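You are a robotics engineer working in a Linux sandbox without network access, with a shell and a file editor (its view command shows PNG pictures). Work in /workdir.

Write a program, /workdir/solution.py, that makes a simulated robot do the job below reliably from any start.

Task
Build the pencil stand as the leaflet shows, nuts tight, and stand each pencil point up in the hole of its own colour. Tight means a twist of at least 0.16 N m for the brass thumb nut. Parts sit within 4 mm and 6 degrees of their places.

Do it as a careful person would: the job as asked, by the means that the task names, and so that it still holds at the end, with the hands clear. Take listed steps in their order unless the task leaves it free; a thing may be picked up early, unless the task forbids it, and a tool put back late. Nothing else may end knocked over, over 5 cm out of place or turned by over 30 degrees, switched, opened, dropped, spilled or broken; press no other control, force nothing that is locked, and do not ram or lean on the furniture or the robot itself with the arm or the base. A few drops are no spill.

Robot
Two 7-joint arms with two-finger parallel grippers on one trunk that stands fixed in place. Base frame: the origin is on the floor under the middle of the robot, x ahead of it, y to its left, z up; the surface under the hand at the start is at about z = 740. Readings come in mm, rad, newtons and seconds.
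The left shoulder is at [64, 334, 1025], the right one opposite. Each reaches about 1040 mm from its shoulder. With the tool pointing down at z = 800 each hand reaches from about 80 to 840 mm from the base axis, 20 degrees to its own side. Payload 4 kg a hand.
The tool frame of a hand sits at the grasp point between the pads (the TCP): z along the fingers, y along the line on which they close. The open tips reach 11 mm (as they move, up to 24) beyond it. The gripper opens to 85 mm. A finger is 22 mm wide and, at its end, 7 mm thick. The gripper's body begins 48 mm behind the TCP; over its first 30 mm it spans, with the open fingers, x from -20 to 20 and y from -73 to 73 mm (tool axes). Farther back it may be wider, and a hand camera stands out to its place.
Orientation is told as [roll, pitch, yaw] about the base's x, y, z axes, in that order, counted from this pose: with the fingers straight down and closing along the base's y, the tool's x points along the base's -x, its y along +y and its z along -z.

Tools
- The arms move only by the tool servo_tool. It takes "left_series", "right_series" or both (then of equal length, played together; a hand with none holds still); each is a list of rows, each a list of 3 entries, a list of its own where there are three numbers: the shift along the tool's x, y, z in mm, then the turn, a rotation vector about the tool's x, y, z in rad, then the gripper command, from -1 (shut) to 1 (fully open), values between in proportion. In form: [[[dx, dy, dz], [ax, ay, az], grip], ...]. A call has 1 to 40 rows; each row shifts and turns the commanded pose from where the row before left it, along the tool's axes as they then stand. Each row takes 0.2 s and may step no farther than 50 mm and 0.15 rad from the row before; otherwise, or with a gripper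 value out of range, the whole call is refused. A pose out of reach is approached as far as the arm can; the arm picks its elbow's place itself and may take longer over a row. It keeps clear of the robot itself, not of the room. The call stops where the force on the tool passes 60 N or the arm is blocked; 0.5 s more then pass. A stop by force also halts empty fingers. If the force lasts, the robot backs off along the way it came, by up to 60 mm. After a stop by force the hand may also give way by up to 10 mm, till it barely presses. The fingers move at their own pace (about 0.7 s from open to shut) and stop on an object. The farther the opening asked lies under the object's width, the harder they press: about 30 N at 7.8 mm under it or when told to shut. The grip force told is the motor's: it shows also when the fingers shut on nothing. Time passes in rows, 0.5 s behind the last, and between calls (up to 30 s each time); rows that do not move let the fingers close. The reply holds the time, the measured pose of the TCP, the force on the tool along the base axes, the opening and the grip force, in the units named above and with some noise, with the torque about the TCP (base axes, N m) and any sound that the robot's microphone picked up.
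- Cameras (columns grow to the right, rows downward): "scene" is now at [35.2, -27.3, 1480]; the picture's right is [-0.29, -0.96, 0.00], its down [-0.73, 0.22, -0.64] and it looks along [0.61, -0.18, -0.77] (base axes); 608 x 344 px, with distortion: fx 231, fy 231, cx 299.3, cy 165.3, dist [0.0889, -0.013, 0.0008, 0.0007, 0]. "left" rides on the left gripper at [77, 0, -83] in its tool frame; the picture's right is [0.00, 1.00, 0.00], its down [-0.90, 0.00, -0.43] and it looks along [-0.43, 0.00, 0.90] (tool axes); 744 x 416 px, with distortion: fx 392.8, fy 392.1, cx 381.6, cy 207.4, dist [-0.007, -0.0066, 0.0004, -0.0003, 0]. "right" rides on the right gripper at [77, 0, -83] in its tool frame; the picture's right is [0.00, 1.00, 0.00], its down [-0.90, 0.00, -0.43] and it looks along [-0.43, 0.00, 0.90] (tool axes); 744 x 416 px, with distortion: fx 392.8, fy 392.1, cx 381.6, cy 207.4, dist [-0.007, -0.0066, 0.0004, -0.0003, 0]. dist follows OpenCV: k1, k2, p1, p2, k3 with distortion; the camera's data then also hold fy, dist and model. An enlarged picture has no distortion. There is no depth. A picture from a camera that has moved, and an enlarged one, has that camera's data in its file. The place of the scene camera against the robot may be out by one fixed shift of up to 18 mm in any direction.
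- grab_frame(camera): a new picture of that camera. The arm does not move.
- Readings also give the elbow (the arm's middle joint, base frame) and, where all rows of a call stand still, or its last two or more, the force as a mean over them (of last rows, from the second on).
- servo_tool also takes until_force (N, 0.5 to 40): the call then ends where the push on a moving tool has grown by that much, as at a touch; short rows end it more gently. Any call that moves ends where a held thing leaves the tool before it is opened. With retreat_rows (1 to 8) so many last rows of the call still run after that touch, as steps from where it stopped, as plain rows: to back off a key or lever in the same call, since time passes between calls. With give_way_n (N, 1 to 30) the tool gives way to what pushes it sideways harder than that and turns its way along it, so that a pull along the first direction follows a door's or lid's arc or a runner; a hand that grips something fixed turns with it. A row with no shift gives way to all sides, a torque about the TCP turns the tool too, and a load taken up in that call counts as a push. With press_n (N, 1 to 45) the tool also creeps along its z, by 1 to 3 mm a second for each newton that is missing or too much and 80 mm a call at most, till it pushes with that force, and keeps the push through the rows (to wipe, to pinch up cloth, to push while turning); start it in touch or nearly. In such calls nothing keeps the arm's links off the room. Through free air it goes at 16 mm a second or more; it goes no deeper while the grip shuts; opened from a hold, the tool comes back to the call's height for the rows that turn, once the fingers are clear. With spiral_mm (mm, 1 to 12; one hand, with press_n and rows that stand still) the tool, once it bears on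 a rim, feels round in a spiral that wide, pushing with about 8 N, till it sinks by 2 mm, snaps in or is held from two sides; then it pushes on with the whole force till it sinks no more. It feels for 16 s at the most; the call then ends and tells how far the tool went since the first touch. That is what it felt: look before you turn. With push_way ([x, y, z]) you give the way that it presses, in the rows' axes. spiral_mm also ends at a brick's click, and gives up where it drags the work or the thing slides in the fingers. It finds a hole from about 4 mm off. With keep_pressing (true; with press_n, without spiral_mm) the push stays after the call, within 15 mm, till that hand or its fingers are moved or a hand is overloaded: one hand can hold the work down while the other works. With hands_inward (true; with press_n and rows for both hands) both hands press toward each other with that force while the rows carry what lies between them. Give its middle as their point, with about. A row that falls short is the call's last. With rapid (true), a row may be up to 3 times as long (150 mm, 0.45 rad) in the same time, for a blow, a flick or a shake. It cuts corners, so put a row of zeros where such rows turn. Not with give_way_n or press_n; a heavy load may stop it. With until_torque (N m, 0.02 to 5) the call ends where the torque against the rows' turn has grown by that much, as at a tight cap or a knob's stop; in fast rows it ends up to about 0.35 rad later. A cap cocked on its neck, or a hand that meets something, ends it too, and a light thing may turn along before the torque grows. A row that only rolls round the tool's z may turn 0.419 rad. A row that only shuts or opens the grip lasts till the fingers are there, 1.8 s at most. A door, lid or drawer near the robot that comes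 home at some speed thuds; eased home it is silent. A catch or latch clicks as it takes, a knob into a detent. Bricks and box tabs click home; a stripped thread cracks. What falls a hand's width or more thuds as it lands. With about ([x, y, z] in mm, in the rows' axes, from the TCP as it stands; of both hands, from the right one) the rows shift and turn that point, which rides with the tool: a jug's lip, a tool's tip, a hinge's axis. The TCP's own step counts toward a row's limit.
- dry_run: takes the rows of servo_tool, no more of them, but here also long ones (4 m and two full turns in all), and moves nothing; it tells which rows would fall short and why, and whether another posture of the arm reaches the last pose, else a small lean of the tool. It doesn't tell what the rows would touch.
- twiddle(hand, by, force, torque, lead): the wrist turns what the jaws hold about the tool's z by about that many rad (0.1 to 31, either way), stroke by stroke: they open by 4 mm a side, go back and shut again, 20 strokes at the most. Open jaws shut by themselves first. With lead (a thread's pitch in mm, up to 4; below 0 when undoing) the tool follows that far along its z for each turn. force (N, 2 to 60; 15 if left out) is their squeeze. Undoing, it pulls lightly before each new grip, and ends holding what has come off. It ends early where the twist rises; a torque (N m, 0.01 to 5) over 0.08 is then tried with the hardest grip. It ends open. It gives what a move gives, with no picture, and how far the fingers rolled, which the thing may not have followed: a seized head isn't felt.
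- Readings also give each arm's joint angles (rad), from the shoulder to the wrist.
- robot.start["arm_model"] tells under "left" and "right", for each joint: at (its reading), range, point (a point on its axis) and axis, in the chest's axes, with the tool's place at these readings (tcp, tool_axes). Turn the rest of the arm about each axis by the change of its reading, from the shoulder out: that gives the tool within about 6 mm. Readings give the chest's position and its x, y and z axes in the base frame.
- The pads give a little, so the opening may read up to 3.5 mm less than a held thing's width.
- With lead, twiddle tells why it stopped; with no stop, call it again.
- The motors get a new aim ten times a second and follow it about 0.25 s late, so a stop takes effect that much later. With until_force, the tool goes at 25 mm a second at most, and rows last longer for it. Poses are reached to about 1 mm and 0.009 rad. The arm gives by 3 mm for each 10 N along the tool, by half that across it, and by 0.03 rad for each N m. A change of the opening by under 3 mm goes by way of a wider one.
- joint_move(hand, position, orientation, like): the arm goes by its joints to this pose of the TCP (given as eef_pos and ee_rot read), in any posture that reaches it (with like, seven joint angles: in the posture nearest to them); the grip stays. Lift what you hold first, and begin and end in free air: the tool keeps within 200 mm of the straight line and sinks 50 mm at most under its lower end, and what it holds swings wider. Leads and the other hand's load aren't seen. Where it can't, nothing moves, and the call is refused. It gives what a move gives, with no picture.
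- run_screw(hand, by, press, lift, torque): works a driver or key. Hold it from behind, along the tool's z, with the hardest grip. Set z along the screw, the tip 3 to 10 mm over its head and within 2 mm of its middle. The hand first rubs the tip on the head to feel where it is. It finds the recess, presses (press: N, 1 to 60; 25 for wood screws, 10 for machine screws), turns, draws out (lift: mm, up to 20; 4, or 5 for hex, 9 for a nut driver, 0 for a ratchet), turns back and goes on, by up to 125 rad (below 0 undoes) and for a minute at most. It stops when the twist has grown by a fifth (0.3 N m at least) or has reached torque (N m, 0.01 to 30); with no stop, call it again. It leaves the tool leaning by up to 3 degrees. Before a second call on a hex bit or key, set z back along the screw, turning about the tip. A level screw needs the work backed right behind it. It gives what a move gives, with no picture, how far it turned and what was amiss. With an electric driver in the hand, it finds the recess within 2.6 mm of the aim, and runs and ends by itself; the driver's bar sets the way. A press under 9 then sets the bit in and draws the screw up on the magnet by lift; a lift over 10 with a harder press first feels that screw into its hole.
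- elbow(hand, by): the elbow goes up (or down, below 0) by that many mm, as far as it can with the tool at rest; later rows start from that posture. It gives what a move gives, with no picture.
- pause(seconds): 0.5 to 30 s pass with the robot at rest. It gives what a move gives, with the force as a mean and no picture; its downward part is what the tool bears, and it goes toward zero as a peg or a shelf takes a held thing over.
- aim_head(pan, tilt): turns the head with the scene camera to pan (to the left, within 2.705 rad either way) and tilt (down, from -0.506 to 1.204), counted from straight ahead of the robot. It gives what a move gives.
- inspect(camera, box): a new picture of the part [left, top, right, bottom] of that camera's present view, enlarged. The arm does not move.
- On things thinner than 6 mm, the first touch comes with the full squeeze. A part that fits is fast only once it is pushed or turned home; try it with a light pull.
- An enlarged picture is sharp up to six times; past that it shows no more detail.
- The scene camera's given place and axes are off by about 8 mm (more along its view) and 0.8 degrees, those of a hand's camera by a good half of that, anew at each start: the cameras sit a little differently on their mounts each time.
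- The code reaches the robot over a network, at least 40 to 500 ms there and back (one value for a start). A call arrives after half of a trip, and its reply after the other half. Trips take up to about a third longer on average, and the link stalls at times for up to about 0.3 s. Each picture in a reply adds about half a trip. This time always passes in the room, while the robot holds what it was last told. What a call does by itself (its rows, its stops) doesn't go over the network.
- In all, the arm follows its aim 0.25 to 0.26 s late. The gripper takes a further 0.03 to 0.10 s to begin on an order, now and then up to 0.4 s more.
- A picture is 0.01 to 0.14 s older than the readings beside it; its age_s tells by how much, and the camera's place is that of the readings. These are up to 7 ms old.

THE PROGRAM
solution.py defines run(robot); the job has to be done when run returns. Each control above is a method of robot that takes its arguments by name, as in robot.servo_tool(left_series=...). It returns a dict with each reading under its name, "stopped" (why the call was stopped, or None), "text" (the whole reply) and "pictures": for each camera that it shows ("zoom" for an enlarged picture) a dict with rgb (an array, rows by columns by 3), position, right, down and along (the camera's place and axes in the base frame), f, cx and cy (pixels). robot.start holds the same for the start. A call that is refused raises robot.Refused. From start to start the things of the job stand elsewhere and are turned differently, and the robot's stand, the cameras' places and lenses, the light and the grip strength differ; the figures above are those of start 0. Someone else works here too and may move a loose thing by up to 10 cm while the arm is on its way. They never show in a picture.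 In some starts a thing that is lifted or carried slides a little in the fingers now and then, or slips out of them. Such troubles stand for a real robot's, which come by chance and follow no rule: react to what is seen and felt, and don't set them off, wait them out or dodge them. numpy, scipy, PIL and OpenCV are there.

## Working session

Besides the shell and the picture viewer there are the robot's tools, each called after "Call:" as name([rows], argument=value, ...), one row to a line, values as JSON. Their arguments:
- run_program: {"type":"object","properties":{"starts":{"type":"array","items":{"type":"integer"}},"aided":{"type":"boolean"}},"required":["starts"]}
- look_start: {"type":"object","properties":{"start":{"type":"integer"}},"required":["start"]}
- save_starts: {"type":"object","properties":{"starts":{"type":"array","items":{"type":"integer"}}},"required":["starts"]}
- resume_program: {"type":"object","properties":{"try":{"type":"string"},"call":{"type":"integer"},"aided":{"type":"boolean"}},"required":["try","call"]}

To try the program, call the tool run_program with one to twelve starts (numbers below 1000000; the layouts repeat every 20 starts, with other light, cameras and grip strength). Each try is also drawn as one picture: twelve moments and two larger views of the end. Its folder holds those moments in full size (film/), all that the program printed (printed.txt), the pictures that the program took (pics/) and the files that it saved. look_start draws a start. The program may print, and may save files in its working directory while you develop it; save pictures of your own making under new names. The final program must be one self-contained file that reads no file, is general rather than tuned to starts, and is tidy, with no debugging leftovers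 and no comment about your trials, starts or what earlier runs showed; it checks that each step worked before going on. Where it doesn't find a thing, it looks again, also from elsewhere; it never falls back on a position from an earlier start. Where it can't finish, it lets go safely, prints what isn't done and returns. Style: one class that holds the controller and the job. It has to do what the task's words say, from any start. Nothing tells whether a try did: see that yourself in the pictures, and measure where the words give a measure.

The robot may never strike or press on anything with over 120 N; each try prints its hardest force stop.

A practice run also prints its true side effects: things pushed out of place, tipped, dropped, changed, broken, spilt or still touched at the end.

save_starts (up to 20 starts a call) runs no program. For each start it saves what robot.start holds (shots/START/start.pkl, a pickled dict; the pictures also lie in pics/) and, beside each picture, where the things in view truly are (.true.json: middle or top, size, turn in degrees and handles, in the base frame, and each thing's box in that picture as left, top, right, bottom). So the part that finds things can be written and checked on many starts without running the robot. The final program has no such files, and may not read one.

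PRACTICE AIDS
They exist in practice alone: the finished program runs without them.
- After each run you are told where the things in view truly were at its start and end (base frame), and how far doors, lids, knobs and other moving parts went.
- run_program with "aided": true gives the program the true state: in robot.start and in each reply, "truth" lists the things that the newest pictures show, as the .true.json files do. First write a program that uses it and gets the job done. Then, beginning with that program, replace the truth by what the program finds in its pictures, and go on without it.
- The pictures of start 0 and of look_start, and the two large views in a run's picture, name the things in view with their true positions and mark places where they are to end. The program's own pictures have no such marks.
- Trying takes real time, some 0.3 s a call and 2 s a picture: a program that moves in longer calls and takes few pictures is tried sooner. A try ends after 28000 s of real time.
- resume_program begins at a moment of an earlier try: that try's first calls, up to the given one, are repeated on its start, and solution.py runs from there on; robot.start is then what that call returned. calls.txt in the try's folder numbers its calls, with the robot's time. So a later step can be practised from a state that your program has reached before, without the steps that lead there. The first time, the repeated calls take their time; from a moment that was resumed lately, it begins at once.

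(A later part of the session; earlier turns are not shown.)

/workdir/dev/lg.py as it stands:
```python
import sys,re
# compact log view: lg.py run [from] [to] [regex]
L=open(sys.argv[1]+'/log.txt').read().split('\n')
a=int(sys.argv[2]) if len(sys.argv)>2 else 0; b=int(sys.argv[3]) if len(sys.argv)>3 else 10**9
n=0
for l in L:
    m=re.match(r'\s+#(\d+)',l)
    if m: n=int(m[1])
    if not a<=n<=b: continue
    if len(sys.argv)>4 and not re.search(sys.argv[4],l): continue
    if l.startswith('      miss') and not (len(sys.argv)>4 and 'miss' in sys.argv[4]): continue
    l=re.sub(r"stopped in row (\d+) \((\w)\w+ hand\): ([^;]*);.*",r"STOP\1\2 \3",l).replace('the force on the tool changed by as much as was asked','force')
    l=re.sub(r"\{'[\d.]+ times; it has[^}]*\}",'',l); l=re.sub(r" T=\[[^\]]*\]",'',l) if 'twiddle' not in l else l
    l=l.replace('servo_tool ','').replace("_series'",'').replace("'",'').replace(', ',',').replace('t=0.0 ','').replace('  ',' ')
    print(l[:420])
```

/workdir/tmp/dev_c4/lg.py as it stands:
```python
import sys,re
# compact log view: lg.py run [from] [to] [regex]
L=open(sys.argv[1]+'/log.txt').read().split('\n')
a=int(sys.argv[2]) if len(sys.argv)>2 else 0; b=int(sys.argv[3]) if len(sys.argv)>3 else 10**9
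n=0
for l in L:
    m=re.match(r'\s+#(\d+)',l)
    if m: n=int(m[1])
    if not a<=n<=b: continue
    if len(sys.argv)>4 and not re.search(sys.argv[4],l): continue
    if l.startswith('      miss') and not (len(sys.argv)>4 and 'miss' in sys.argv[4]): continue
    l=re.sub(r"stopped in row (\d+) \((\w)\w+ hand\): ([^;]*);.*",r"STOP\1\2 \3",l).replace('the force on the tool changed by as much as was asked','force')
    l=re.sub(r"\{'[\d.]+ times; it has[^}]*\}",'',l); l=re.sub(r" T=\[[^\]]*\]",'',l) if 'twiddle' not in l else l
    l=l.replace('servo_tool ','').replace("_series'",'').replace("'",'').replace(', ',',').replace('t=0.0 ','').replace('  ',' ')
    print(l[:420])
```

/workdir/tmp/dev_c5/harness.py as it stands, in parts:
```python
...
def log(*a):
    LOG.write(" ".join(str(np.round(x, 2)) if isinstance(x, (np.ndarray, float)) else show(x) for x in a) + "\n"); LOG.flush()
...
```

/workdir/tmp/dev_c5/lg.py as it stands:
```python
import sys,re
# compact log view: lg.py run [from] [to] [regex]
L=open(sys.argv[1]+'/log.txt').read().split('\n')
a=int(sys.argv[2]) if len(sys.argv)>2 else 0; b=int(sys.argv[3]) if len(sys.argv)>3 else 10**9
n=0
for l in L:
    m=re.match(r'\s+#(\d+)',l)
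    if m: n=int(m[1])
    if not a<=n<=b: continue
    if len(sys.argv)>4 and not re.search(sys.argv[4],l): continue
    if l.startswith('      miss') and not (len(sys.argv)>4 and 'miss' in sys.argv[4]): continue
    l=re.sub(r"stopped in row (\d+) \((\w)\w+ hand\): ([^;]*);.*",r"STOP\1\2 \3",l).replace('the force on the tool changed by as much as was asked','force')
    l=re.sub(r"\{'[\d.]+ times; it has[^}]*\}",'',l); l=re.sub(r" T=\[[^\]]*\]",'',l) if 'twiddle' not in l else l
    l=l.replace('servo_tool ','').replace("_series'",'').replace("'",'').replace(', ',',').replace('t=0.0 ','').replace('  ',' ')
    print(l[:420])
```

```bash
cd /workdir; python3 dev/lg.py runs/019_start23 14 | grep -v "^[<>]\|inspect" | sed -e 's/ j=[^ ]*//' -e 's/right p=[^ ]*//' -e 's/ff=[^ ]*//' | awk '/^ #/{if($0 ~ /until|press/) printf "%s ", $0; next} {print}' | cut -c1-220
```

```text
ABOVE [-0.22 0.42 12. ]
 #15 t=250.9 {until_force: 4,right: 7}  F=[-0.4,-0.8,0.5] w=23.2  {stopped: "STOP6r force TOUCH [-1.12 0.72 8. ]
 #16 t=256.6 {press_n: 5,right: 9}  F=[0.4,2.4,4.3] w=22.1   ROLLED [0.82 1.28 5.3 ] [ 0.  0.01 -1. ]
 #17 t=257.7 {until_force: 3,right: 5}  F=[2.9,2.5,-0.6] w=22.1  {stopped: "STOP2r force PULL True [0.8 1.2 5.3]
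 #18 t=258.9 {until_force: 3,right: 5}  F=[3.1,-0.3,-0.8] w=22.1  {stopped: "STOP3r force PULL True [0.83 0.84 5.5 ]
BACK [ 1.08 -0.15 6.1 ]
 #21 t=265.1 {until_force: 4,right: 7}  F=[0.4,-0.7,-0.6] w=22.1   PULL False [-0.6  0.58 11.3 ]
STAND 0.56 [ 1.85 -0.36 -0.  -0.11]
TRY [0,0] 4 {}
ABOVE [-0.46 0.28 11.4 ]
 #25 t=269.4 {until_force: 4,right: 7}  F=[0.0,0.3,0.8] w=22.1  {stopped: "STOP7r force TOUCH [-0.28 0.48 6. ]
 #26 t=272.6 {press_n: 5,right: 5}  F=[-2.8,0.4,4.6] w=22.1   ROLLED [-0.87 0.81 5.4 ] [-0.01 0.01 -1. ]
 #27 t=273.6 {until_force: 3,right: 5}  F=[-2.5,0.6,1.3] w=22.1  {stopped: "STOP2r force PULL True [-0.87 0.81 5.4 ]
 #28 t=275.0 {until_force: 3,right: 5}  F=[-1.0,0.2,-0.7] w=22.1  {stopped: "STOP4r force PULL True [-0.87 0.8  5.4 ]
BACK [0.2 0.19 6.21]
 #31 t=279.9 {until_force: 4,right: 7}  F=[0.2,0.0,0.3] w=22.1   PULL False [-0.12 1.78 10.21]
STAND 0.58 [ 0.29 -0.62 -0.  -0.44]
TRY [1.50,0] 8 {}
ABOVE [ 1.34 0.32 11.61]
 #35 t=283.8 {until_force: 4,right: 7}  F=[0.3,0.2,0.3] w=22.1  {stopped: "STOP5r force TOUCH [1.34 0.52 8.11]
 #36 t=289.4 {press_n: 5,right: 9}  F=[-1.3,-0.2,4.0] w=22.1   ROLLED [ 1.72 -1.34 8. ] [-0. 0. -1.]
 #37 t=290.4 {until_force: 3,right: 5}  F=[0.0,0.6,1.3] w=22.1  {stopped: "STOP2r force PULL True [ 1.65 -1.26 8. ]
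 #38 t=292.0 {until_force: 3,right: 5}  F=[-0.6,-0.9,-0.3] w=22.1   PULL False [ 0.35 -1.36 12.1 ]
STAND 0.59 [-0.04 -0.01 -0.  -0.05]
TRY [-1.50,0] 8 {}
ABOVE [-2.12 0.69 11.41]
 #43 t=299.0 {until_force: 4,right: 7}  F=[2.4,0.4,-2.9] w=22.1  {stopped: "STOP6r force TOUCH [-0.48 0.  6.01]
 #44 t=304.6 {press_n: 5,right: 9}  F=[1.6,2.2,4.0] w=22.1   ROLLED [-0.62 0.86 5.1 ] [-0. 0. -1.]
 #45 t=305.7 {until_force: 3,right: 5}  F=[1.3,2.6,0.6] w=22.1  {stopped: "STOP3r force PULL True [-0.63 0.88 5.1 ]
 #46 t=306.8 {until_force: 3,right: 5}  F=[2.0,1.7,0.3] w=22.1  {stopped: "STOP2r force PULL True [-0.59 0.79 5.1 ]
BACK [-0.7 -0.01 5.81]
 #49 t=313.4 {until_force: 4,right: 7}  F=[0.2,-0.3,0.0] w=22.1   PULL False [-2.22 0.35 10.11]
STAND 0.57 [ 0.09 -1.11 -0.  -0.27]
TRY [0,1.50] 8 {}
ABOVE [ 0.2  1.  11.51]
 #53 t=317.6 {until_force: 4,right: 7}  F=[-0.4,0.5,1.0] w=22.1  {stopped: "STOP7r force TOUCH [-0.4  0.98 5.81]
 #54 t=323.2 {press_n: 5,right: 9}  F=[-1.4,1.4,3.5] w=22.1   ROLLED [-0.63 1.9  5.3 ] [-0.01 0.01 -1. ]
 #55 t=324.5 {until_force: 3,right: 5}  F=[1.3,3.1,0.6] w=22.1  {stopped: "STOP3r force PULL True [-0.74 1.84 5.3 ]
 #56 t=325.8 {until_force: 3,right: 5}  F=[1.0,2.9,-0.8] w=22.1  {stopped: "STOP3r force PULL True [-0.74 1.84 5.3 ]
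BACK [-0.42 0.7  5.61]
 #59 t=332.3 {until_force: 4,right: 7}  F=[-1.1,-0.4,-1.0] w=22.1   PULL False [-0.73 0.71 9.51]
STAND 0.61 [ 0.23 -0.36 -0.  -0.3 ]
TRY [0,-1.50] 8 {}
ABOVE [ 0.38 -1.4 11.71]
 #63 t=336.2 {until_force: 4,right: 7}  F=[0.0,-0.8,0.8] w=22.1  {stopped: "STOP6r force TOUCH [-0.22 -1.  7.61]
 #64 t=341.8 {press_n: 5,right: 9}  F=[-1.1,0.3,4.0] w=22.1   ROLLED [ 1.13 -1.43 7.61] [-0.01 0.  -1. ]
 #65 t=342.8 {until_force: 3,right: 5}  F=[0.9,0.0,0.9] w=22.1  {stopped: "STOP2r force PULL True [ 1.05 -1.93 7.61]
 #66 t=344.4 {until_force: 3,right: 5}  F=[-0.4,-0.4,-0.8] w=22.1   PULL False [ 0.55 -0.93 12.21]
STAND 0.6 [-0.34 -0.01 -0.  -0.06]
TRY [0,0] 8 {give_way_n: 2}
ABOVE [-0.1  0.74 12.51]
 #70 t=350.6 {until_force: 4,right: 7}  F=[-0.7,0.2,1.0] w=22.1  {stopped: "STOP6r force TOUCH [-0.2 -0.36 7.71]
 #71 t=356.2 {press_n: 5,give_way_n: 2,right: 9}  F=[1.9,1.9,4.4] w=22.1   ROLLED [-0.38 3.1  5.11] [ 0.01 0.01 -1. ]
 #72 t=357.2 {until_force: 3,right: 5}  F=[1.0,2.4,0.8] w=22.1  {stopped: "STOP2r force PULL True [-0.39 3.04 5.11]
 #73 t=358.2 {until_force: 3,right: 5}  F=[2.9,3.1,-1.6] w=22.1  {stopped: "STOP2r force PULL True [-0.35 2.95 5.11]
BACK [-0.21 0.93 6.01]
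 #76 t=364.9 {until_force: 4,right: 7}  F=[-0.9,-0.3,-0.8] w=22.1   PULL False [-1.45 2.54 10.72]
STAND 0.59 [ 0.38 -0.1 -0.  -0.34]
TRY [1.50,0] 8 {give_way_n: 2}
ABOVE [ 0.93 0.03 12.02]
 #80 t=368.8 {until_force: 4,right: 7}  F=[0.3,0.0,1.0] w=22.1  {stopped: "STOP6r force TOUCH [1.03 0.13 7.72]
 #81 t=374.4 {press_n: 5,give_way_n: 2,right: 9}  F=[-1.7,0.1,5.4] w=22.1   ROLLED [ 1.74 -0.95 7.61] [-0.01 0.  -1. ]
 #82 t=375.4 {until_force: 3,right: 5}  F=[-0.2,-0.4,0.7] w=22.1  {stopped: "STOP2r force PULL True [ 1.76 -1.16 7.61]
 #83 t=377.1 {until_force: 3,right: 5}  F=[0.0,0.5,-1.5] w=22.1   PULL False [ 0.36 -1.26 11.91]
STAND 0.59 [-0.5  0.25 -0.  0.28]
TRY [-1.50,0] 8 {give_way_n: 2}
ABOVE [-2.05 0.54 11.72]
 #87 t=383.3 {until_force: 4,right: 7}  F=[-0.8,-0.1,0.0] w=22.1  {stopped: "STOP6r force TOUCH [-2.15 0.42 7.52]
 #88 t=388.9 {press_n: 5,give_way_n: 2,right: 9}  F=[0.5,2.1,4.4] w=22.1   ROLLED [-0.08 1.56 4.71] [-0.  0.01 -1. ]
 #89 t=390.1 {until_force: 3,right: 5}  F=[0.2,2.7,0.9] w=22.1  {stopped: "STOP3r force PULL True [-0.18 1.59 4.71]
 #90 t=391.1 {until_force: 3,right: 5}  F=[1.1,1.2,0.4] w=22.1  {stopped: "STOP2r force PULL True [-0.08 0.79 4.81]
BACK [0.55 0.28 6.62]
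 #93 t=397.9 {until_force: 4,right: 7}  F=[0.2,0.0,-0.2] w=22.1   PULL False [-0.96 1.19 10.32]
STAND 0.58 [ 1.74 -0.75 -0.  0.33]
TRY [0,1.50] 8 {give_way_n: 2}
ABOVE [-0.3  1.31 11.52]
 #98 t=402.6 {until_force: 4,right: 7}  F=[0.7,0.1,0.2] w=22.1  {stopped: "STOP6r force TOUCH [0.2 1.91 7.32]
 #99 t=408.2 {press_n: 5,give_way_n: 2,right: 9}  F=[-0.8,-1.0,5.9] w=22.1   ROLLED [1.13 0.14 7.42] [-0. 0. -1.]
 #100 t=409.2 {until_force: 3,right: 5}  F=[0.2,0.2,1.4] w=22.1  {stopped: "STOP2r force PULL True [0.93 0.16 7.42]
 #101 t=411.0 {until_force: 3,right: 5}  F=[-0.2,-0.6,0.4] w=22.1   PULL False [ 0.53 1.26 11.52]
STAND 0.58 [ 0.09 0.01 -0.  -0.14]
TRY [0,-1.50] 8 {give_way_n: 2}
ABOVE [ 0.52 -1.91 11.33]
 #105 t=417.1 {until_force: 4,right: 7}  F=[0.5,-0.4,0.8] w=22.1  {stopped: "STOP6r force TOUCH [ 0.62 -1.61 7.33]
 #106 t=422.7 {press_n: 5,give_way_n: 2,right: 9}  F=[-0.4,-1.0,3.6] w=22.1   ROLLED [ 1.14 -4.11 7.32] [-0.01 0.01 -1. ]
 #107 t=424.3 {until_force: 3,right: 5}  F=[1.0,-0.3,-0.1] w=22.1   PULL False [ 0.9 -3.42 8.72]
 #108 t=425.9 {until_force: 3,right: 5}  F=[-0.3,1.4,0.0] w=22.1   PULL False [ 0.84 -3.41 13.52]
STAND 0.59 [ 0.16 0.07 -0.  -0.03]
```

```bash
cd /workdir; for s in 0 23 24 27 28 39; do python3 dev/lg.py runs/018_start$s | grep -B40 -m1 "joint_move" | grep "left p=" | tail -2 | sed -e 's/F=[^j]*j=/j=/g' -e 's/orientation.*like/like/' | cut -c1-200; done; python3 dev/lg.py runs/018_start28 195 226 | grep -v "inspect\|^[<>]\|^TRAY" | sed -e 's/F=[^j]*j=/j=/g' | cut -c1-200 | tail -22; python3 - <<'EOF'
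import re,glob,numpy as np
for run in sorted(glob.glob('runs/018*')):
    J=[(int(m[1]),eval(m[2]),eval(m[3])) for m in re.finditer(r"#(\d+) t=.*?right p=(\[.*?\]) F=.*? j=(\[.*?\])",open(run+'/log.txt').read())]
    A=np.array([j for _,_,j in J]); print(run,A.min(0),A.max(0),[(n,np.round(p).astype(int).tolist()) for n,p,j in J if j[1]<0.25 and abs(p[1]+520)>5][:5])
EOF
```

```text
 #224 t=1019.0 {left: 4} left p=[406.7,525.3,1126.4] j=[-1.7,0.4,-1.4,1.5,0.2,1.4,0.7] 
 #225 t=1026.2 joint_move {hand: left,position: [381.52990503872275,-346.3851469169648,1100.0],like: [1.1,0.5,0,1.6,0,-0.8,0]} left p=[381.8,-346.5,1099.9] j=[0.7,0.6,-0.4,1.8,0.4,-0.5,-0.1] 
 #242 t=989.4 {left: 4} left p=[406.9,524.7,1128.9] j=[-0.5,0.1,0.2,1.5,-0.2,1.4,1.1] 
 #243 t=996.5 joint_move {hand: left,position: [346.53010673688345,-337.53313890478034,1100.0],like: [1.1,0.5,0,1.6,0,-0.8,0]} left p=[346.8,-337.7,1099.7] j=[1.0,0.5,-0.2,1.8,0.4,-0.6,-0.2] 
 #233 t=954.3 {left: 4} left p=[406.0,525.7,1128.9] j=[-1.6,0.8,-2.0,1.5,0.7,1.6,0.1] 
 #234 t=961.9 joint_move {hand: left,position: [381.52990503872275,-334.13474611318225,1100.0],like: [1.1,0.5,0,1.6,0,-0.8,0]} left p=[381.4,-334.6,1099.9] j=[0.7,0.6,-0.4,1.8,0.4,-0.5,-0.1] 
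 #281 t=1070.9 {left: 4} left p=[405.9,526.8,1128.8] j=[-0.6,0.1,0.1,1.5,-0.2,1.4,1.1] 
 #282 t=1077.3 joint_move {hand: left,position: [381.52990503872275,-342.49050186066097,1100.0],like: [1.1,0.5,0,1.6,0,-0.8,0]} left p=[381.1,-342.6,1099.2] j=[0.8,0.6,-0.4,1.8,0.4,-0.6,-0.1] 
 #251 t=1089.7 {left: 4} left p=[406.5,526.5,1127.8] j=[-1.7,0.3,-1.3,1.5,0.1,1.4,0.7] 
 #252 t=1097.7 joint_move {hand: left,position: [381.52990503872275,-323.8512959128793,1100.0],like: [1.1,0.5,0,1.6,0,-0.8,0]} left p=[381.5,-324.1,1099.6] j=[0.7,0.6,-0.4,1.8,0.4,-0.6,-0.1] 
 #196 t=887.1 {left: 4} left p=[406.5,524.1,1129.3] j=[-1.6,0.8,-2.0,1.5,0.7,1.6,0.1] 
 #197 t=895.0 joint_move {hand: left,position: [381.52990503872275,-373.411123535156,1100.0],like: [1.1,0.5,0,1.6,0,-0.8,0]} left p=[381.3,-373.4,1099.6] j=[0.8,0.6,-0.4,1.7,0.4,-0.5,-0.1] 
 #202 t=994.0 {right: 8} right p=[541.5,-286.3,1078.7] j=[1.2,1.2,2.2,1.7,-1.0,1.5,0.6] 
 #204 t=997.6 {right: 10} right p=[532.6,-560.1,967.1] j=[-0.0,0.8,1.3,1.7,-1.3,1.6,1.6] 
 #206 t=1000.1 {right: 5} right p=[533.0,-405.3,967.9] j=[1.0,1.0,1.9,2.1,-1.4,1.1,1.4] 
 #208 t=1009.2 {right: 10} right p=[645.8,-514.1,811.8] j=[0.2,1.3,1.4,1.2,-1.2,1.5,1.0] 
SEEN <redpencil [ 636.1 -515.9 760. ] [0.998 0.067 0.  ] 0.4> 0.76 [-0.22 -0.24 -0. ] 0.035386357 [<redpencil [ 634.1 -516.1 760. ] [0.998 0.067 0.  ] 0.4>,0.71]
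 #210 t=1010.7 {right: 1} right p=[646.2,-515.8,801.1] j=[0.2,1.3,1.4,1.2,-1.2,1.5,1.0] 
 #211 t=1012.6 {until_force: 6,right: 5} right p=[646.1,-515.7,776.6] j=[0.2,1.3,1.3,1.2,-1.2,1.5,1.0] 
 #212 t=1013.8 {right: 1} right p=[646.4,-515.3,777.1] j=[0.2,1.3,1.3,1.2,-1.2,1.5,1.0] 
 #213 t=1014.8 {right: 1} right p=[645.7,-515.6,802.1] j=[0.2,1.3,1.4,1.2,-1.2,1.5,1.0] 
HELD <redpencil [-10.2  0.  17.1] [ 1.  -0.002 -0.002] 0.4>
 #214 t=1017.3 {right: 7} right p=[436.2,-526.5,850.1] j=[0.3,1.0,1.5,1.9,-1.1,1.3,1.8] 
 #215 t=1019.0 {left: 4} left p=[406.0,524.4,1127.6] j=[-1.7,0.3,-1.3,1.5,0.1,1.4,0.7] 
 #216 t=1020.9 {left: 3} left p=[418.9,520.7,1079.7] j=[-1.6,0.3,-1.3,1.6,0.2,1.2,0.7] 
 #217 t=1023.3 {right: 7} right p=[398.4,-565.1,782.0] j=[0.2,1.2,1.5,2.0,-1.3,1.4,1.2] 
 #218 t=1024.3 {right: 1} right p=[398.6,-565.0,777.1] j=[0.2,1.2,1.5,2.0,-1.3,1.4,1.2] 
 #219 t=1026.8 {until_force: 3,right: 9} right p=[399.4,-564.4,764.3] j=[0.2,1.3,1.5,2.0,-1.3,1.4,1.2] {stopped: "STOP8r force
 #220 t=1028.0 {right: 1} right p=[399.4,-564.4,764.3] j=[0.2,1.3,1.5,2.0,-1.3,1.4,1.2] 
 #221 t=1029.5 {right: 3} right p=[398.9,-564.3,794.2] j=[0.2,1.2,1.5,2.0,-1.3,1.4,1.2] 
 #222 t=1030.5 {left: 1} left p=[418.8,521.0,1079.8] j=[-1.6,0.3,-1.3,1.6,0.2,1.2,0.7] 
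 #223 t=1034.2 {right: 13} right p=[511.6,-599.1,1077.2] j=[-0.2,0.6,1.3,1.5,-1.2,1.7,1.4] 
 #224 t=1035.9 {right: 1} right p=[511.5,-599.1,1077.3] j=[-0.2,0.6,1.3,1.5,-1.2,1.7,1.4] 
 #226 t=1038.8 {right: 7} right p=[584.1,-327.9,1079.9] j=[1.1,1.0,1.9,1.5,-0.7,1.3,0.1] 
runs/018_start0 [-1.3 -0.9 -1.6  0.3 -1.5  0.3 -3.1] [3.1 1.3 2.3 2.1 1.4 2.  2.5] [(234, [411, -453, 1005]), (239, [408, -454, 981]), (277, [512, -264, 1052]), (279, [598, -67, 1043]), (281, [588, 5, 1041])]
runs/018_start21 [-1.3  0.1 -1.7  0.3 -2.  -1.9 -2. ] [1.2 1.6 0.9 2.1 1.  1.9 2.4] []
runs/018_start23 [-1.4 -1.1 -1.8  0.4 -1.1  0.3 -3.1] [3.1 1.4 2.4 2.2 1.2 2.  2.2] [(229, [513, -262, 1048]), (231, [595, -534, 946]), (233, [599, -459, 948]), (235, [604, -494, 812]), (237, [606, -495, 802])]
runs/018_start24 [-1.4  0.1 -1.6  0.4 -1.3  0.3 -3.1] [1.6 1.3 1.6 2.1 1.1 2.1 2.3] [(243, [412, -444, 1012]), (291, [406, -440, 1009]), (296, [412, -439, 982]), (377, [386, -444, 1016]), (379, [432, -432, 1010])]
runs/018_start27 [-1.5  0.1 -1.5  0.3 -1.3  0.3 -3.1] [1.6 1.4 1.5 2.2 1.1 2.1 1.7] [(291, [407, -448, 1009]), (292, [408, -450, 958]), (293, [408, -450, 958]), (296, [412, -448, 980]), (315, [512, -315, 1050])]
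runs/018_start28 [-1.3  0.1 -1.4  0.4 -2.  -1.9 -3. ] [1.5 1.4 2.2 2.1 1.1 2.  2.4] [(261, [409, -431, 1007]), (262, [411, -431, 958]), (263, [410, -432, 958]), (266, [410, -430, 980]), (286, [514, -317, 1049])]
runs/018_start33 [-1.4  0.1 -1.2  0.6 -2.  -2.  -3. ] [1.2 1.3 1.2 2.1 1.2 1.8 2.3] [(1, [438, -330, 1081]), (5, [564, -191, 1074])]
runs/018_start34 [-1.1 -2.1 -0.5  1.3 -0.9  1.1 -3.1] [3.1 0.1 3.1 1.7 1.3 2.1 1.4] [(1, [439, -330, 1080]), (2, [502, -415, 1010]), (5, [564, -192, 1076]), (9, [529, -287, 884]), (11, [484, -146, 886])]
runs/018_start35 [-1.3  0.1 -1.8  0.4 -2.  -1.9 -2. ] [1.4 1.5 1.5 2.1 1.1 1.9 2.4] []
runs/018_start37 [-1.4  0.1 -1.5  0.3 -1.3  0.7 -3.1] [1.4 1.4 1.5 2.1 1.1 2.1 2.4] []
runs/018_start38 [-1.6 -0.6 -1.8  0.4 -1.3  0.3 -3.1] [1.6 1.7 1.2 2.1 1.  2.  2.3] [(242, [516, -157, 1054]), (247, [488, -142, 1101])]
runs/018_start39 [-1.3 -0.8 -1.6  0.4 -1.3  0.4 -3.1] [3.1 1.3 2.4 2.2 1.1 2.1 2.2] [(206, [409, -481, 1009]), (252, [412, -490, 1061]), (254, [422, -254, 1040]), (256, [600, -507, 1043]), (258, [598, -293, 1045])]Traceback (most recent call last):
  File "/workdir/dev/lg.py", line 15, in <module>
    print(l[:420])
    ~~~~~^^^^^^^^^
BrokenPipeError: [Errno 32] Broken pipe
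Traceback (most recent call last):
  File "/workdir/dev/lg.py", line 15, in <module>
    print(l[:420])
    ~~~~~^^^^^^^^^
BrokenPipeError: [Errno 32] Broken pipe
Traceback (most recent call last):
  File "/workdir/dev/lg.py", line 15, in <module>
    print(l[:420])
    ~~~~~^^^^^^^^^
BrokenPipeError: [Errno 32] Broken pipe
Traceback (most recent call last):
  File "/workdir/dev/lg.py", line 15, in <module>
    print(l[:420])
    ~~~~~^^^^^^^^^
BrokenPipeError: [Errno 32] Broken pipe
Traceback (most recent call last):
  File "/workdir/dev/lg.py", line 15, in <module>
    print(l[:420])
    ~~~~~^^^^^^^^^
BrokenPipeError: [Errno 32] Broken pipe
Traceback (most recent call last):
  File "/workdir/dev/lg.py", line 15, in <module>
    print(l[:420])
    ~~~~~^^^^^^^^^
BrokenPipeError: [Errno 32] Broken pipe
```

```bash
cd /workdir; python3 - <<'EOF'
import re,glob,numpy as np
for s,a,b in ((0,225,330),(23,222,275),(39,190,290)):
    run='runs/018_start%d'%s
    J=[(int(m[1]),eval(m[2]),eval(m[3])) for m in re.finditer(r"#(\d+) t=.*?right p=(\[.*?\]) F=.*? j=(\[.*?\])",open(run+'/log.txt').read())]
    print(run,'flipped calls',[n for n,p,j in J if j[1]<0 or j[0]>2][::3])
    last=None
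    for n,p,j in J:
        if a<=n<=b and (last is None or np.abs(np.array(j)-last).max()>0.7): print('  ',n,np.round(p).astype(int).tolist(),j); last=np.array(j)
EOF
cat dev/kin.py | head -50
```

```text
runs/018_start0 flipped calls [275, 281]
   227 [456, -443, 868] [-0.0, 0.5, 0.3, 1.9, -0.2, 0.8, 0.8]
   253 [589, -379, 1079] [0.9, 0.4, 0.9, 1.6, 0.2, 0.9, -0.3]
   255 [572, -653, 968] [-0.7, 0.7, 0.3, 1.4, -0.9, 1.2, 1.2]
   257 [591, -487, 963] [0.7, 0.6, 1.1, 1.9, -0.4, 0.4, 0.3]
   259 [514, -319, 1048] [0.3, 0.3, 0.8, 1.8, -0.8, 1.2, 1.0]
   261 [474, -58, 1047] [1.6, 0.6, 1.2, 1.5, -0.0, 1.2, -0.5]
   263 [599, -284, 1046] [0.5, 0.3, 0.8, 1.8, -0.9, 0.9, 0.7]
   265 [601, -73, 1044] [1.3, 0.8, 1.2, 1.4, -0.2, 1.0, -0.3]
   271 [455, -302, 1038] [0.4, 0.5, 1.0, 1.6, -0.7, 1.6, 0.8]
   273 [393, -82, 1065] [1.6, 0.5, 1.2, 1.5, -0.1, 1.5, -0.4]
   275 [477, -519, 1043] [1.5, -0.8, 1.5, 1.7, 0.5, 1.1, -0.0]
   277 [512, -264, 1052] [2.8, -0.5, 1.9, 1.7, 1.0, 1.5, -1.3]
   283 [420, -520, 1080] [-1.0, 0.1, -0.4, 1.6, -0.2, 1.2, 1.0]
   286 [603, -292, 1050] [0.4, 0.3, 0.1, 1.7, 0.6, 0.8, -0.6]
   288 [691, -427, 945] [-0.0, 0.9, 0.5, 0.8, -0.5, 1.5, -1.3]
   290 [697, -341, 951] [-0.2, 1.0, -0.8, 0.8, 0.7, 1.6, 1.2]
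   292 [707, -379, 810] [0.0, 1.0, 0.2, 1.0, -0.2, 1.2, 0.1]
   298 [437, -551, 852] [-0.4, 0.5, 0.2, 1.8, -0.1, 0.8, 0.9]
   316 [615, -150, 997] [0.4, 0.7, 0.1, 1.0, -0.1, 1.5, -0.3]
   327 [669, -581, 809] [-0.4, 1.1, 0.1, 0.9, -0.1, 1.2, 0.4]
runs/018_start23 flipped calls [227, 233, 238, 241, 250, 254, 261, 264, 269, 274, 280]
   223 [456, -301, 1039] [0.5, 0.5, 1.0, 1.6, -0.7, 1.7, 0.8]
   225 [388, -79, 1061] [1.6, 0.5, 1.2, 1.5, -0.2, 1.5, -0.4]
   227 [477, -523, 1051] [1.5, -0.9, 1.5, 1.6, 0.5, 1.2, -0.0]
   229 [513, -262, 1048] [2.8, -0.5, 1.9, 1.7, 1.0, 1.6, -1.3]
   233 [599, -459, 948] [2.3, -1.1, 1.6, 1.3, 1.2, 1.7, 1.1]
   235 [604, -494, 812] [2.4, -1.0, 2.3, 1.4, 0.8, 1.1, -0.2]
   252 [377, -442, 1006] [1.6, -0.4, 1.7, 1.9, 0.4, 1.2, 0.2]
   259 [458, -178, 995] [2.7, -0.6, 1.8, 1.7, 0.6, 1.4, 0.2]
   269 [463, -694, 1091] [1.6, -0.9, 1.8, 1.0, 0.4, 1.6, 0.4]
   272 [538, -420, 1084] [2.6, -0.4, 2.2, 1.5, 0.9, 1.5, -1.0]
   274 [509, -603, 966] [1.5, -0.9, 1.8, 1.6, 0.4, 1.0, 0.3]
runs/018_start39 flipped calls [252, 258, 263]
   191 [631, -572, 802] [-0.2, 1.0, 0.5, 1.1, -0.4, 1.1, 0.9]
   199 [454, -469, 866] [0.0, 0.5, 0.5, 1.9, -0.3, 0.8, 0.9]
   223 [504, -667, 1080] [-0.7, 0.6, 0.6, 1.2, -0.9, 1.6, 1.2]
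   226 [576, -394, 1078] [1.0, 0.6, 1.3, 1.5, -0.0, 1.0, -0.3]
   228 [525, -638, 969] [-0.6, 0.6, 0.5, 1.5, -0.9, 1.3, 1.3]
   230 [546, -464, 968] [0.9, 0.5, 1.3, 2.0, -0.4, 0.5, 0.3]
   232 [513, -317, 1050] [0.4, 0.3, 1.0, 1.8, -0.8, 1.3, 1.0]
   234 [478, -57, 1049] [1.6, 0.7, 1.3, 1.4, -0.2, 1.2, -0.3]
   236 [455, -303, 1038] [0.4, 0.5, 1.0, 1.6, -0.7, 1.7, 0.8]
   238 [388, -78, 1061] [1.6, 0.5, 1.2, 1.5, -0.2, 1.5, -0.4]
   240 [599, -288, 1044] [0.6, 0.3, 0.9, 1.8, -1.0, 0.9, 0.7]
   242 [598, -74, 1044] [1.4, 0.8, 1.3, 1.4, -0.4, 1.1, -0.2]
   244 [477, -523, 1048] [-0.0, 0.4, 1.1, 1.7, -0.9, 1.5, 1.2]
   246 [515, -264, 1051] [1.4, 0.7, 1.5, 1.7, -0.2, 1.1, -0.1]
   250 [450, 143, 1050] [1.6, 0.9, 1.2, 0.9, -0.4, 1.5, -0.4]
   252 [412, -490, 1061] [1.8, -0.4, 2.2, 1.5, 0.0, 1.5, 0.6]
   254 [422, -254, 1040] [2.9, -0.4, 2.1, 1.7, 0.7, 1.6, -0.8]
   256 [600, -507, 1043] [1.8, -0.7, 1.9, 1.5, 0.3, 0.9, 0.1]
   258 [598, -293, 1045] [2.8, -0.3, 2.4, 1.7, 0.9, 0.9, -0.8]
   262 [415, 14, 1062] [3.1, -0.8, 1.6, 1.4, 0.7, 1.5, -0.9]
   264 [421, -520, 1080] [-1.1, 0.1, -0.5, 1.6, -0.2, 1.2, 1.0]
   265 [596, -67, 1044] [0.0, 0.4, -0.5, 1.7, 0.3, 0.5, -0.7]
   267 [575, 116, 1044] [0.9, 0.8, -0.2, 0.9, 0.7, 1.3, -0.8]
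   269 [478, -743, 1048] [-1.1, 0.8, -0.2, 0.9, -0.4, 1.6, 0.9]
   271 [549, -481, 1049] [0.4, 0.4, 0.5, 1.6, 0.4, 1.0, -0.5]
   273 [604, -486, 953] [-0.0, 0.8, 0.6, 1.1, -0.5, 1.4, -0.7]
   275 [589, -413, 955] [-0.6, 0.8, -0.9, 1.3, 0.7, 1.3, 1.4]
   277 [607, -448, 812] [-0.1, 0.8, 0.2, 1.4, -0.2, 0.9, 0.5]
import numpy as np, math, pickle
from scipy.spatial.transform import Rotation as Rot
def rot(axis, a):
    x,y,z=axis; c,s=math.cos(a),math.sin(a); C=1-c
    return np.array([[c+x*x*C,x*y*C-z*s,x*z*C+y*s],[y*x*C+z*s,c+y*y*C,y*z*C-x*s],[z*x*C-y*s,z*y*C+x*s,c+z*z*C]])
def tool(head, lean=0.0):
    c,s,cl,sl=math.cos(head),math.sin(head),math.cos(lean),math.sin(lean)
    z=np.array([sl*c,sl*s,-cl]); x=np.array([cl*c,cl*s,sl])
    return np.c_[x,np.cross(z,x),z]
class Arm:
    def __init__(s,start,h):
        m=start['arm_model'][h]; C=np.array(start['chest position'])
        s.q0=np.array(m['at']); s.pt=np.array(m['point'])+C; s.ax=np.array(m['axis']); s.ax/=np.linalg.norm(s.ax,axis=1)[:,None]
        s.tcp=np.array(m['tcp'])+C; s.R=np.array(m['tool_axes']).T; s.lim=np.array(m['range'])
    def fk(s,q):
        R=np.eye(3); t=np.zeros(3); P=[];A=[]
        for i in range(7):
            P.append(R@s.pt[i]+t); A.append(R@s.ax[i])
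            Q=rot(s.ax[i],q[i]-s.q0[i]); t=R@(s.pt[i]-Q@s.pt[i])+t; R=R@Q
        return R@s.tcp+t,R@s.R,np.array(P),np.array(A)
    def ik(s,p,R,q,n=60):
        q=np.array(q,float)
        for _ in range(n):
            x,X,P,A=s.fk(q)
            e=np.r_[(p-x)/300,Rot.from_matrix(R@X.T).as_rotvec()]
            if np.linalg.norm(e)<1e-3: return q,True
            J=np.r_[np.cross(A,x-P).T/300,A.T]
            d=J.T@np.linalg.solve(J@J.T+1e-3*np.eye(6),e)
            d*=min(1,0.3/np.abs(d).max())
            q=np.clip(q+d,s.lim[:,0],s.lim[:,1])
        return q,False
if __name__=='__main__':
    st=pickle.load(open('shots/0/start.pkl','rb'))
    a=Arm(st,'right')
    P=a.pt; print(np.linalg.norm(P[3]-P[1]),np.linalg.norm(P[5]-P[3]),np.linalg.norm(a.tcp-P[5]))
    q0=np.array([0.145,0.562,-0.182,1.424,0.106,1.169,-0.48])
    print(a.fk(q0)[:2])
    for z in (770,830,900,1000,1090):
        for lean in (0,10,25,45):
            q=q0
            for x in range(500,1100,5):
                q,ok=a.ik(np.array([x,-334,z]),tool(0,math.radians(lean)),q)
                if not ok: break
            print(z,lean,x-64,q.round(2))
```

```bash
cd /workdir/dev; wc -l *.py build.sh; cat build.sh; cat p1_geom.py
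```

```text
    63 base.py
    85 ctl0.py
    29 data.py
     9 ed.py
     4 final_tail.py
    41 harness.py
    44 kin.py
    15 lg.py
     4 lib.py
    14 mont.py
   115 p1_geom.py
   236 p2_vision.py
   235 p3_parts.py
   147 p3b_pencils.py
    72 p4_plan.py
   351 p5_job.py
   189 p6_parts.py
   181 p7_pencils.py
    60 p8_top.py
    10 pm.py
    27 survey_run.py
    16 tail_full.py
    46 tail_nut.py
    15 tail_parts.py
    44 tail_pen.py
    17 tail_survey.py
    55 vis0.py
     5 build.sh
  2129 total
#!/bin/bash
# build.sh [tail]  -> solution.py (with a tail: dev harness included)
cd /workdir
if [ -z "$1" ]; then cat $(ls dev/p[1-9]*_*.py | LC_ALL=C sort) dev/final_tail.py > solution.py; else cat $(ls dev/p[1-9]*_*.py | LC_ALL=C sort) dev/harness.py dev/tail_$1.py > solution.py; fi
python3 -m pyflakes solution.py 2>/dev/null || python3 -m py_compile solution.py
import math
from itertools import product
from operator import itemgetter
from types import SimpleNamespace as Item

import cv2
import numpy as np
from scipy import ndimage
from scipy.optimize import least_squares, linear_sum_assignment
from scipy.spatial import cKDTree
from scipy.spatial.transform import Rotation

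rad = math.radians
UP = np.array([0.0, 0.0, 1.0])
HANDS = ("left", "right")
TABLE = 740.0
UPPER_ARM, FOREARM, WRIST = 420.8, 314.5, 309.5
CAMERA_AT = np.array([77.0, 0.0, -83.0])
CAMERA_AXES = np.array([[0, -0.903, -0.43], [1, 0, 0], [0, -0.43, 0.903]])
SIGHTLINE = np.array([-0.334, 0.0, 0.943])
TABLE_COLOUR = np.array([120, 132, 134], np.float32)
HOLE_CIRCLE, HOLE_RADIUS, STUD_CIRCLE = 56.0, 4.65, 36.0
BASE_TOP = 766.0
RADIUS = {"base": 71.5, "stud": 3.0, "spacer": 9.0, "ring": 69.5, "nut": 11.5, "cup": 20.0, "pencil": 3.8}
LENGTH = {"base": 26.0, "stud": 66.0, "spacer": 50.0, "ring": 8.0, "nut": 10.0, "cup": 85.0, "pencil": 175.0}
WIDTH = {"spacer": 18.0, "ring": 51.0, "nut": 23.0, "cup": 40.0, "pencil": 7.6}
NUT_COLLAR, NUT_PITCH, NUT_TORQUE = 4.0, 1.0, 0.22
PENCIL_CONE, POCKET_DEPTH = 13.0, 10.0
STEPS = [(kind, k) for kind, count in (("base", 1), ("spacer", 3), ("ring", 1), ("nut", 3), ("cup", 1), ("pencil", 12))
         for k in range(count)]
CHAMFER = {"base": 2.0, "ring": 1.2}
PAINTS = {"red": (171, 40, 40), "orange": (196, 108, 30), "yellow": (195, 170, 25), "green": (55, 125, 40),
          "teal": (35, 130, 135), "blue": (45, 70, 160), "purple": (108, 68, 150), "pink": (204, 126, 165),
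          "white": (205, 203, 205), "grey": (128, 130, 135), "black": (45, 42, 42), "brown": (110, 70, 45)}
WOOD = (160, 115, 90)
LACQUERS = {"red": (151, 19, 20), "orange": (177, 85, 16), "yellow": (157, 126, 9), "green": (66, 148, 44),
            "teal": (17, 147, 156), "blue": (36, 63, 171), "purple": (99, 40, 141), "pink": (172, 89, 121),
            "white": (156, 149, 147), "grey": (114, 113, 120), "black": (30, 22, 24), "brown": (105, 58, 26)}


def name_of(kind, k):
    return f"the {list(PAINTS)[k]} pencil" if kind == "pencil" else f"{kind} {k + 1}"


def altered(item, **changes):
    return Item(**{**vars(item), **changes})


def unit(v):
    v = np.asarray(v, float)
    return v / np.maximum(np.linalg.norm(v, axis=-1, keepdims=True), 1e-9)


def norm(v):
    return float(np.linalg.norm(v))


def wrap(angle, period=2 * math.pi):
    return (angle + period / 2) % period - period / 2


def level(angle):
    return np.array([math.cos(angle), math.sin(angle), 0.0])


def bearing(v):
    return math.atan2(v[1], v[0])


def turn(rotvec):
    return cv2.Rodrigues(np.array(rotvec, float))[0]


def turn_of(R):
    return Rotation.from_matrix(R).as_rotvec()


def swing(a, b):
    """The rotation vector of the shortest turn that takes direction a to b."""
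    axis = np.cross(a, b)
    return unit(axis) * math.atan2(norm(axis), np.dot(a, b))


def tool_axes(heading, lean=0.0):
    """Fingers down with the camera toward heading, then the tips swung that way by lean."""
    x = level(heading) * math.cos(lean) + UP * math.sin(lean)
    z = level(heading) * math.sin(lean) - UP * math.cos(lean)
    return np.c_[x, np.cross(z, x), z]


def wrist_distance(shoulder, p, R):
    return norm(p - WRIST * R[:, 2] - shoulder)


def roll_of(shoulder, p, R):
    """The hand's roll, counted from the posture with the camera facing away from the shoulder."""
    plain = turn(swing(-UP, R[:, 2])) @ tool_axes(bearing(p - WRIST * R[:, 2] - shoulder))
    return math.atan2(R[:, 0] @ plain[:, 1], R[:, 0] @ plain[:, 0])


def reach(shoulder, p, R):
    """How far (mm) a pose lies within the reach of an arm with its elbow up and its wrist bent down."""
    span = p - WRIST * R[:, 2] - shoulder
    d, side = norm(span), unit(np.cross(UP, span))
    bend = math.acos(np.clip((FOREARM ** 2 + d * d - UPPER_ARM ** 2) / (2 * FOREARM * d), -1, 1))
    forearm = turn(side * bend) @ span / d
    return min(729 - d, d - 280, (span - FOREARM * forearm) @ np.cross(side, UP) - 80,
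               200 * (R[:, 2] @ np.cross(side, forearm) - 0.2), 200 * (R[:, 2] @ forearm + 0.35),
               200 * (rad(140) - abs(roll_of(shoulder, p, R))), norm((shoulder + span)[:2] * [1, 0.7]) - 200)


def strain(shoulder, p, R):
    """A cost that grows as the hand leans and rolls."""
    return 60 * (1 + R[2, 2]) + 8 * abs(roll_of(shoulder, p, R))
```

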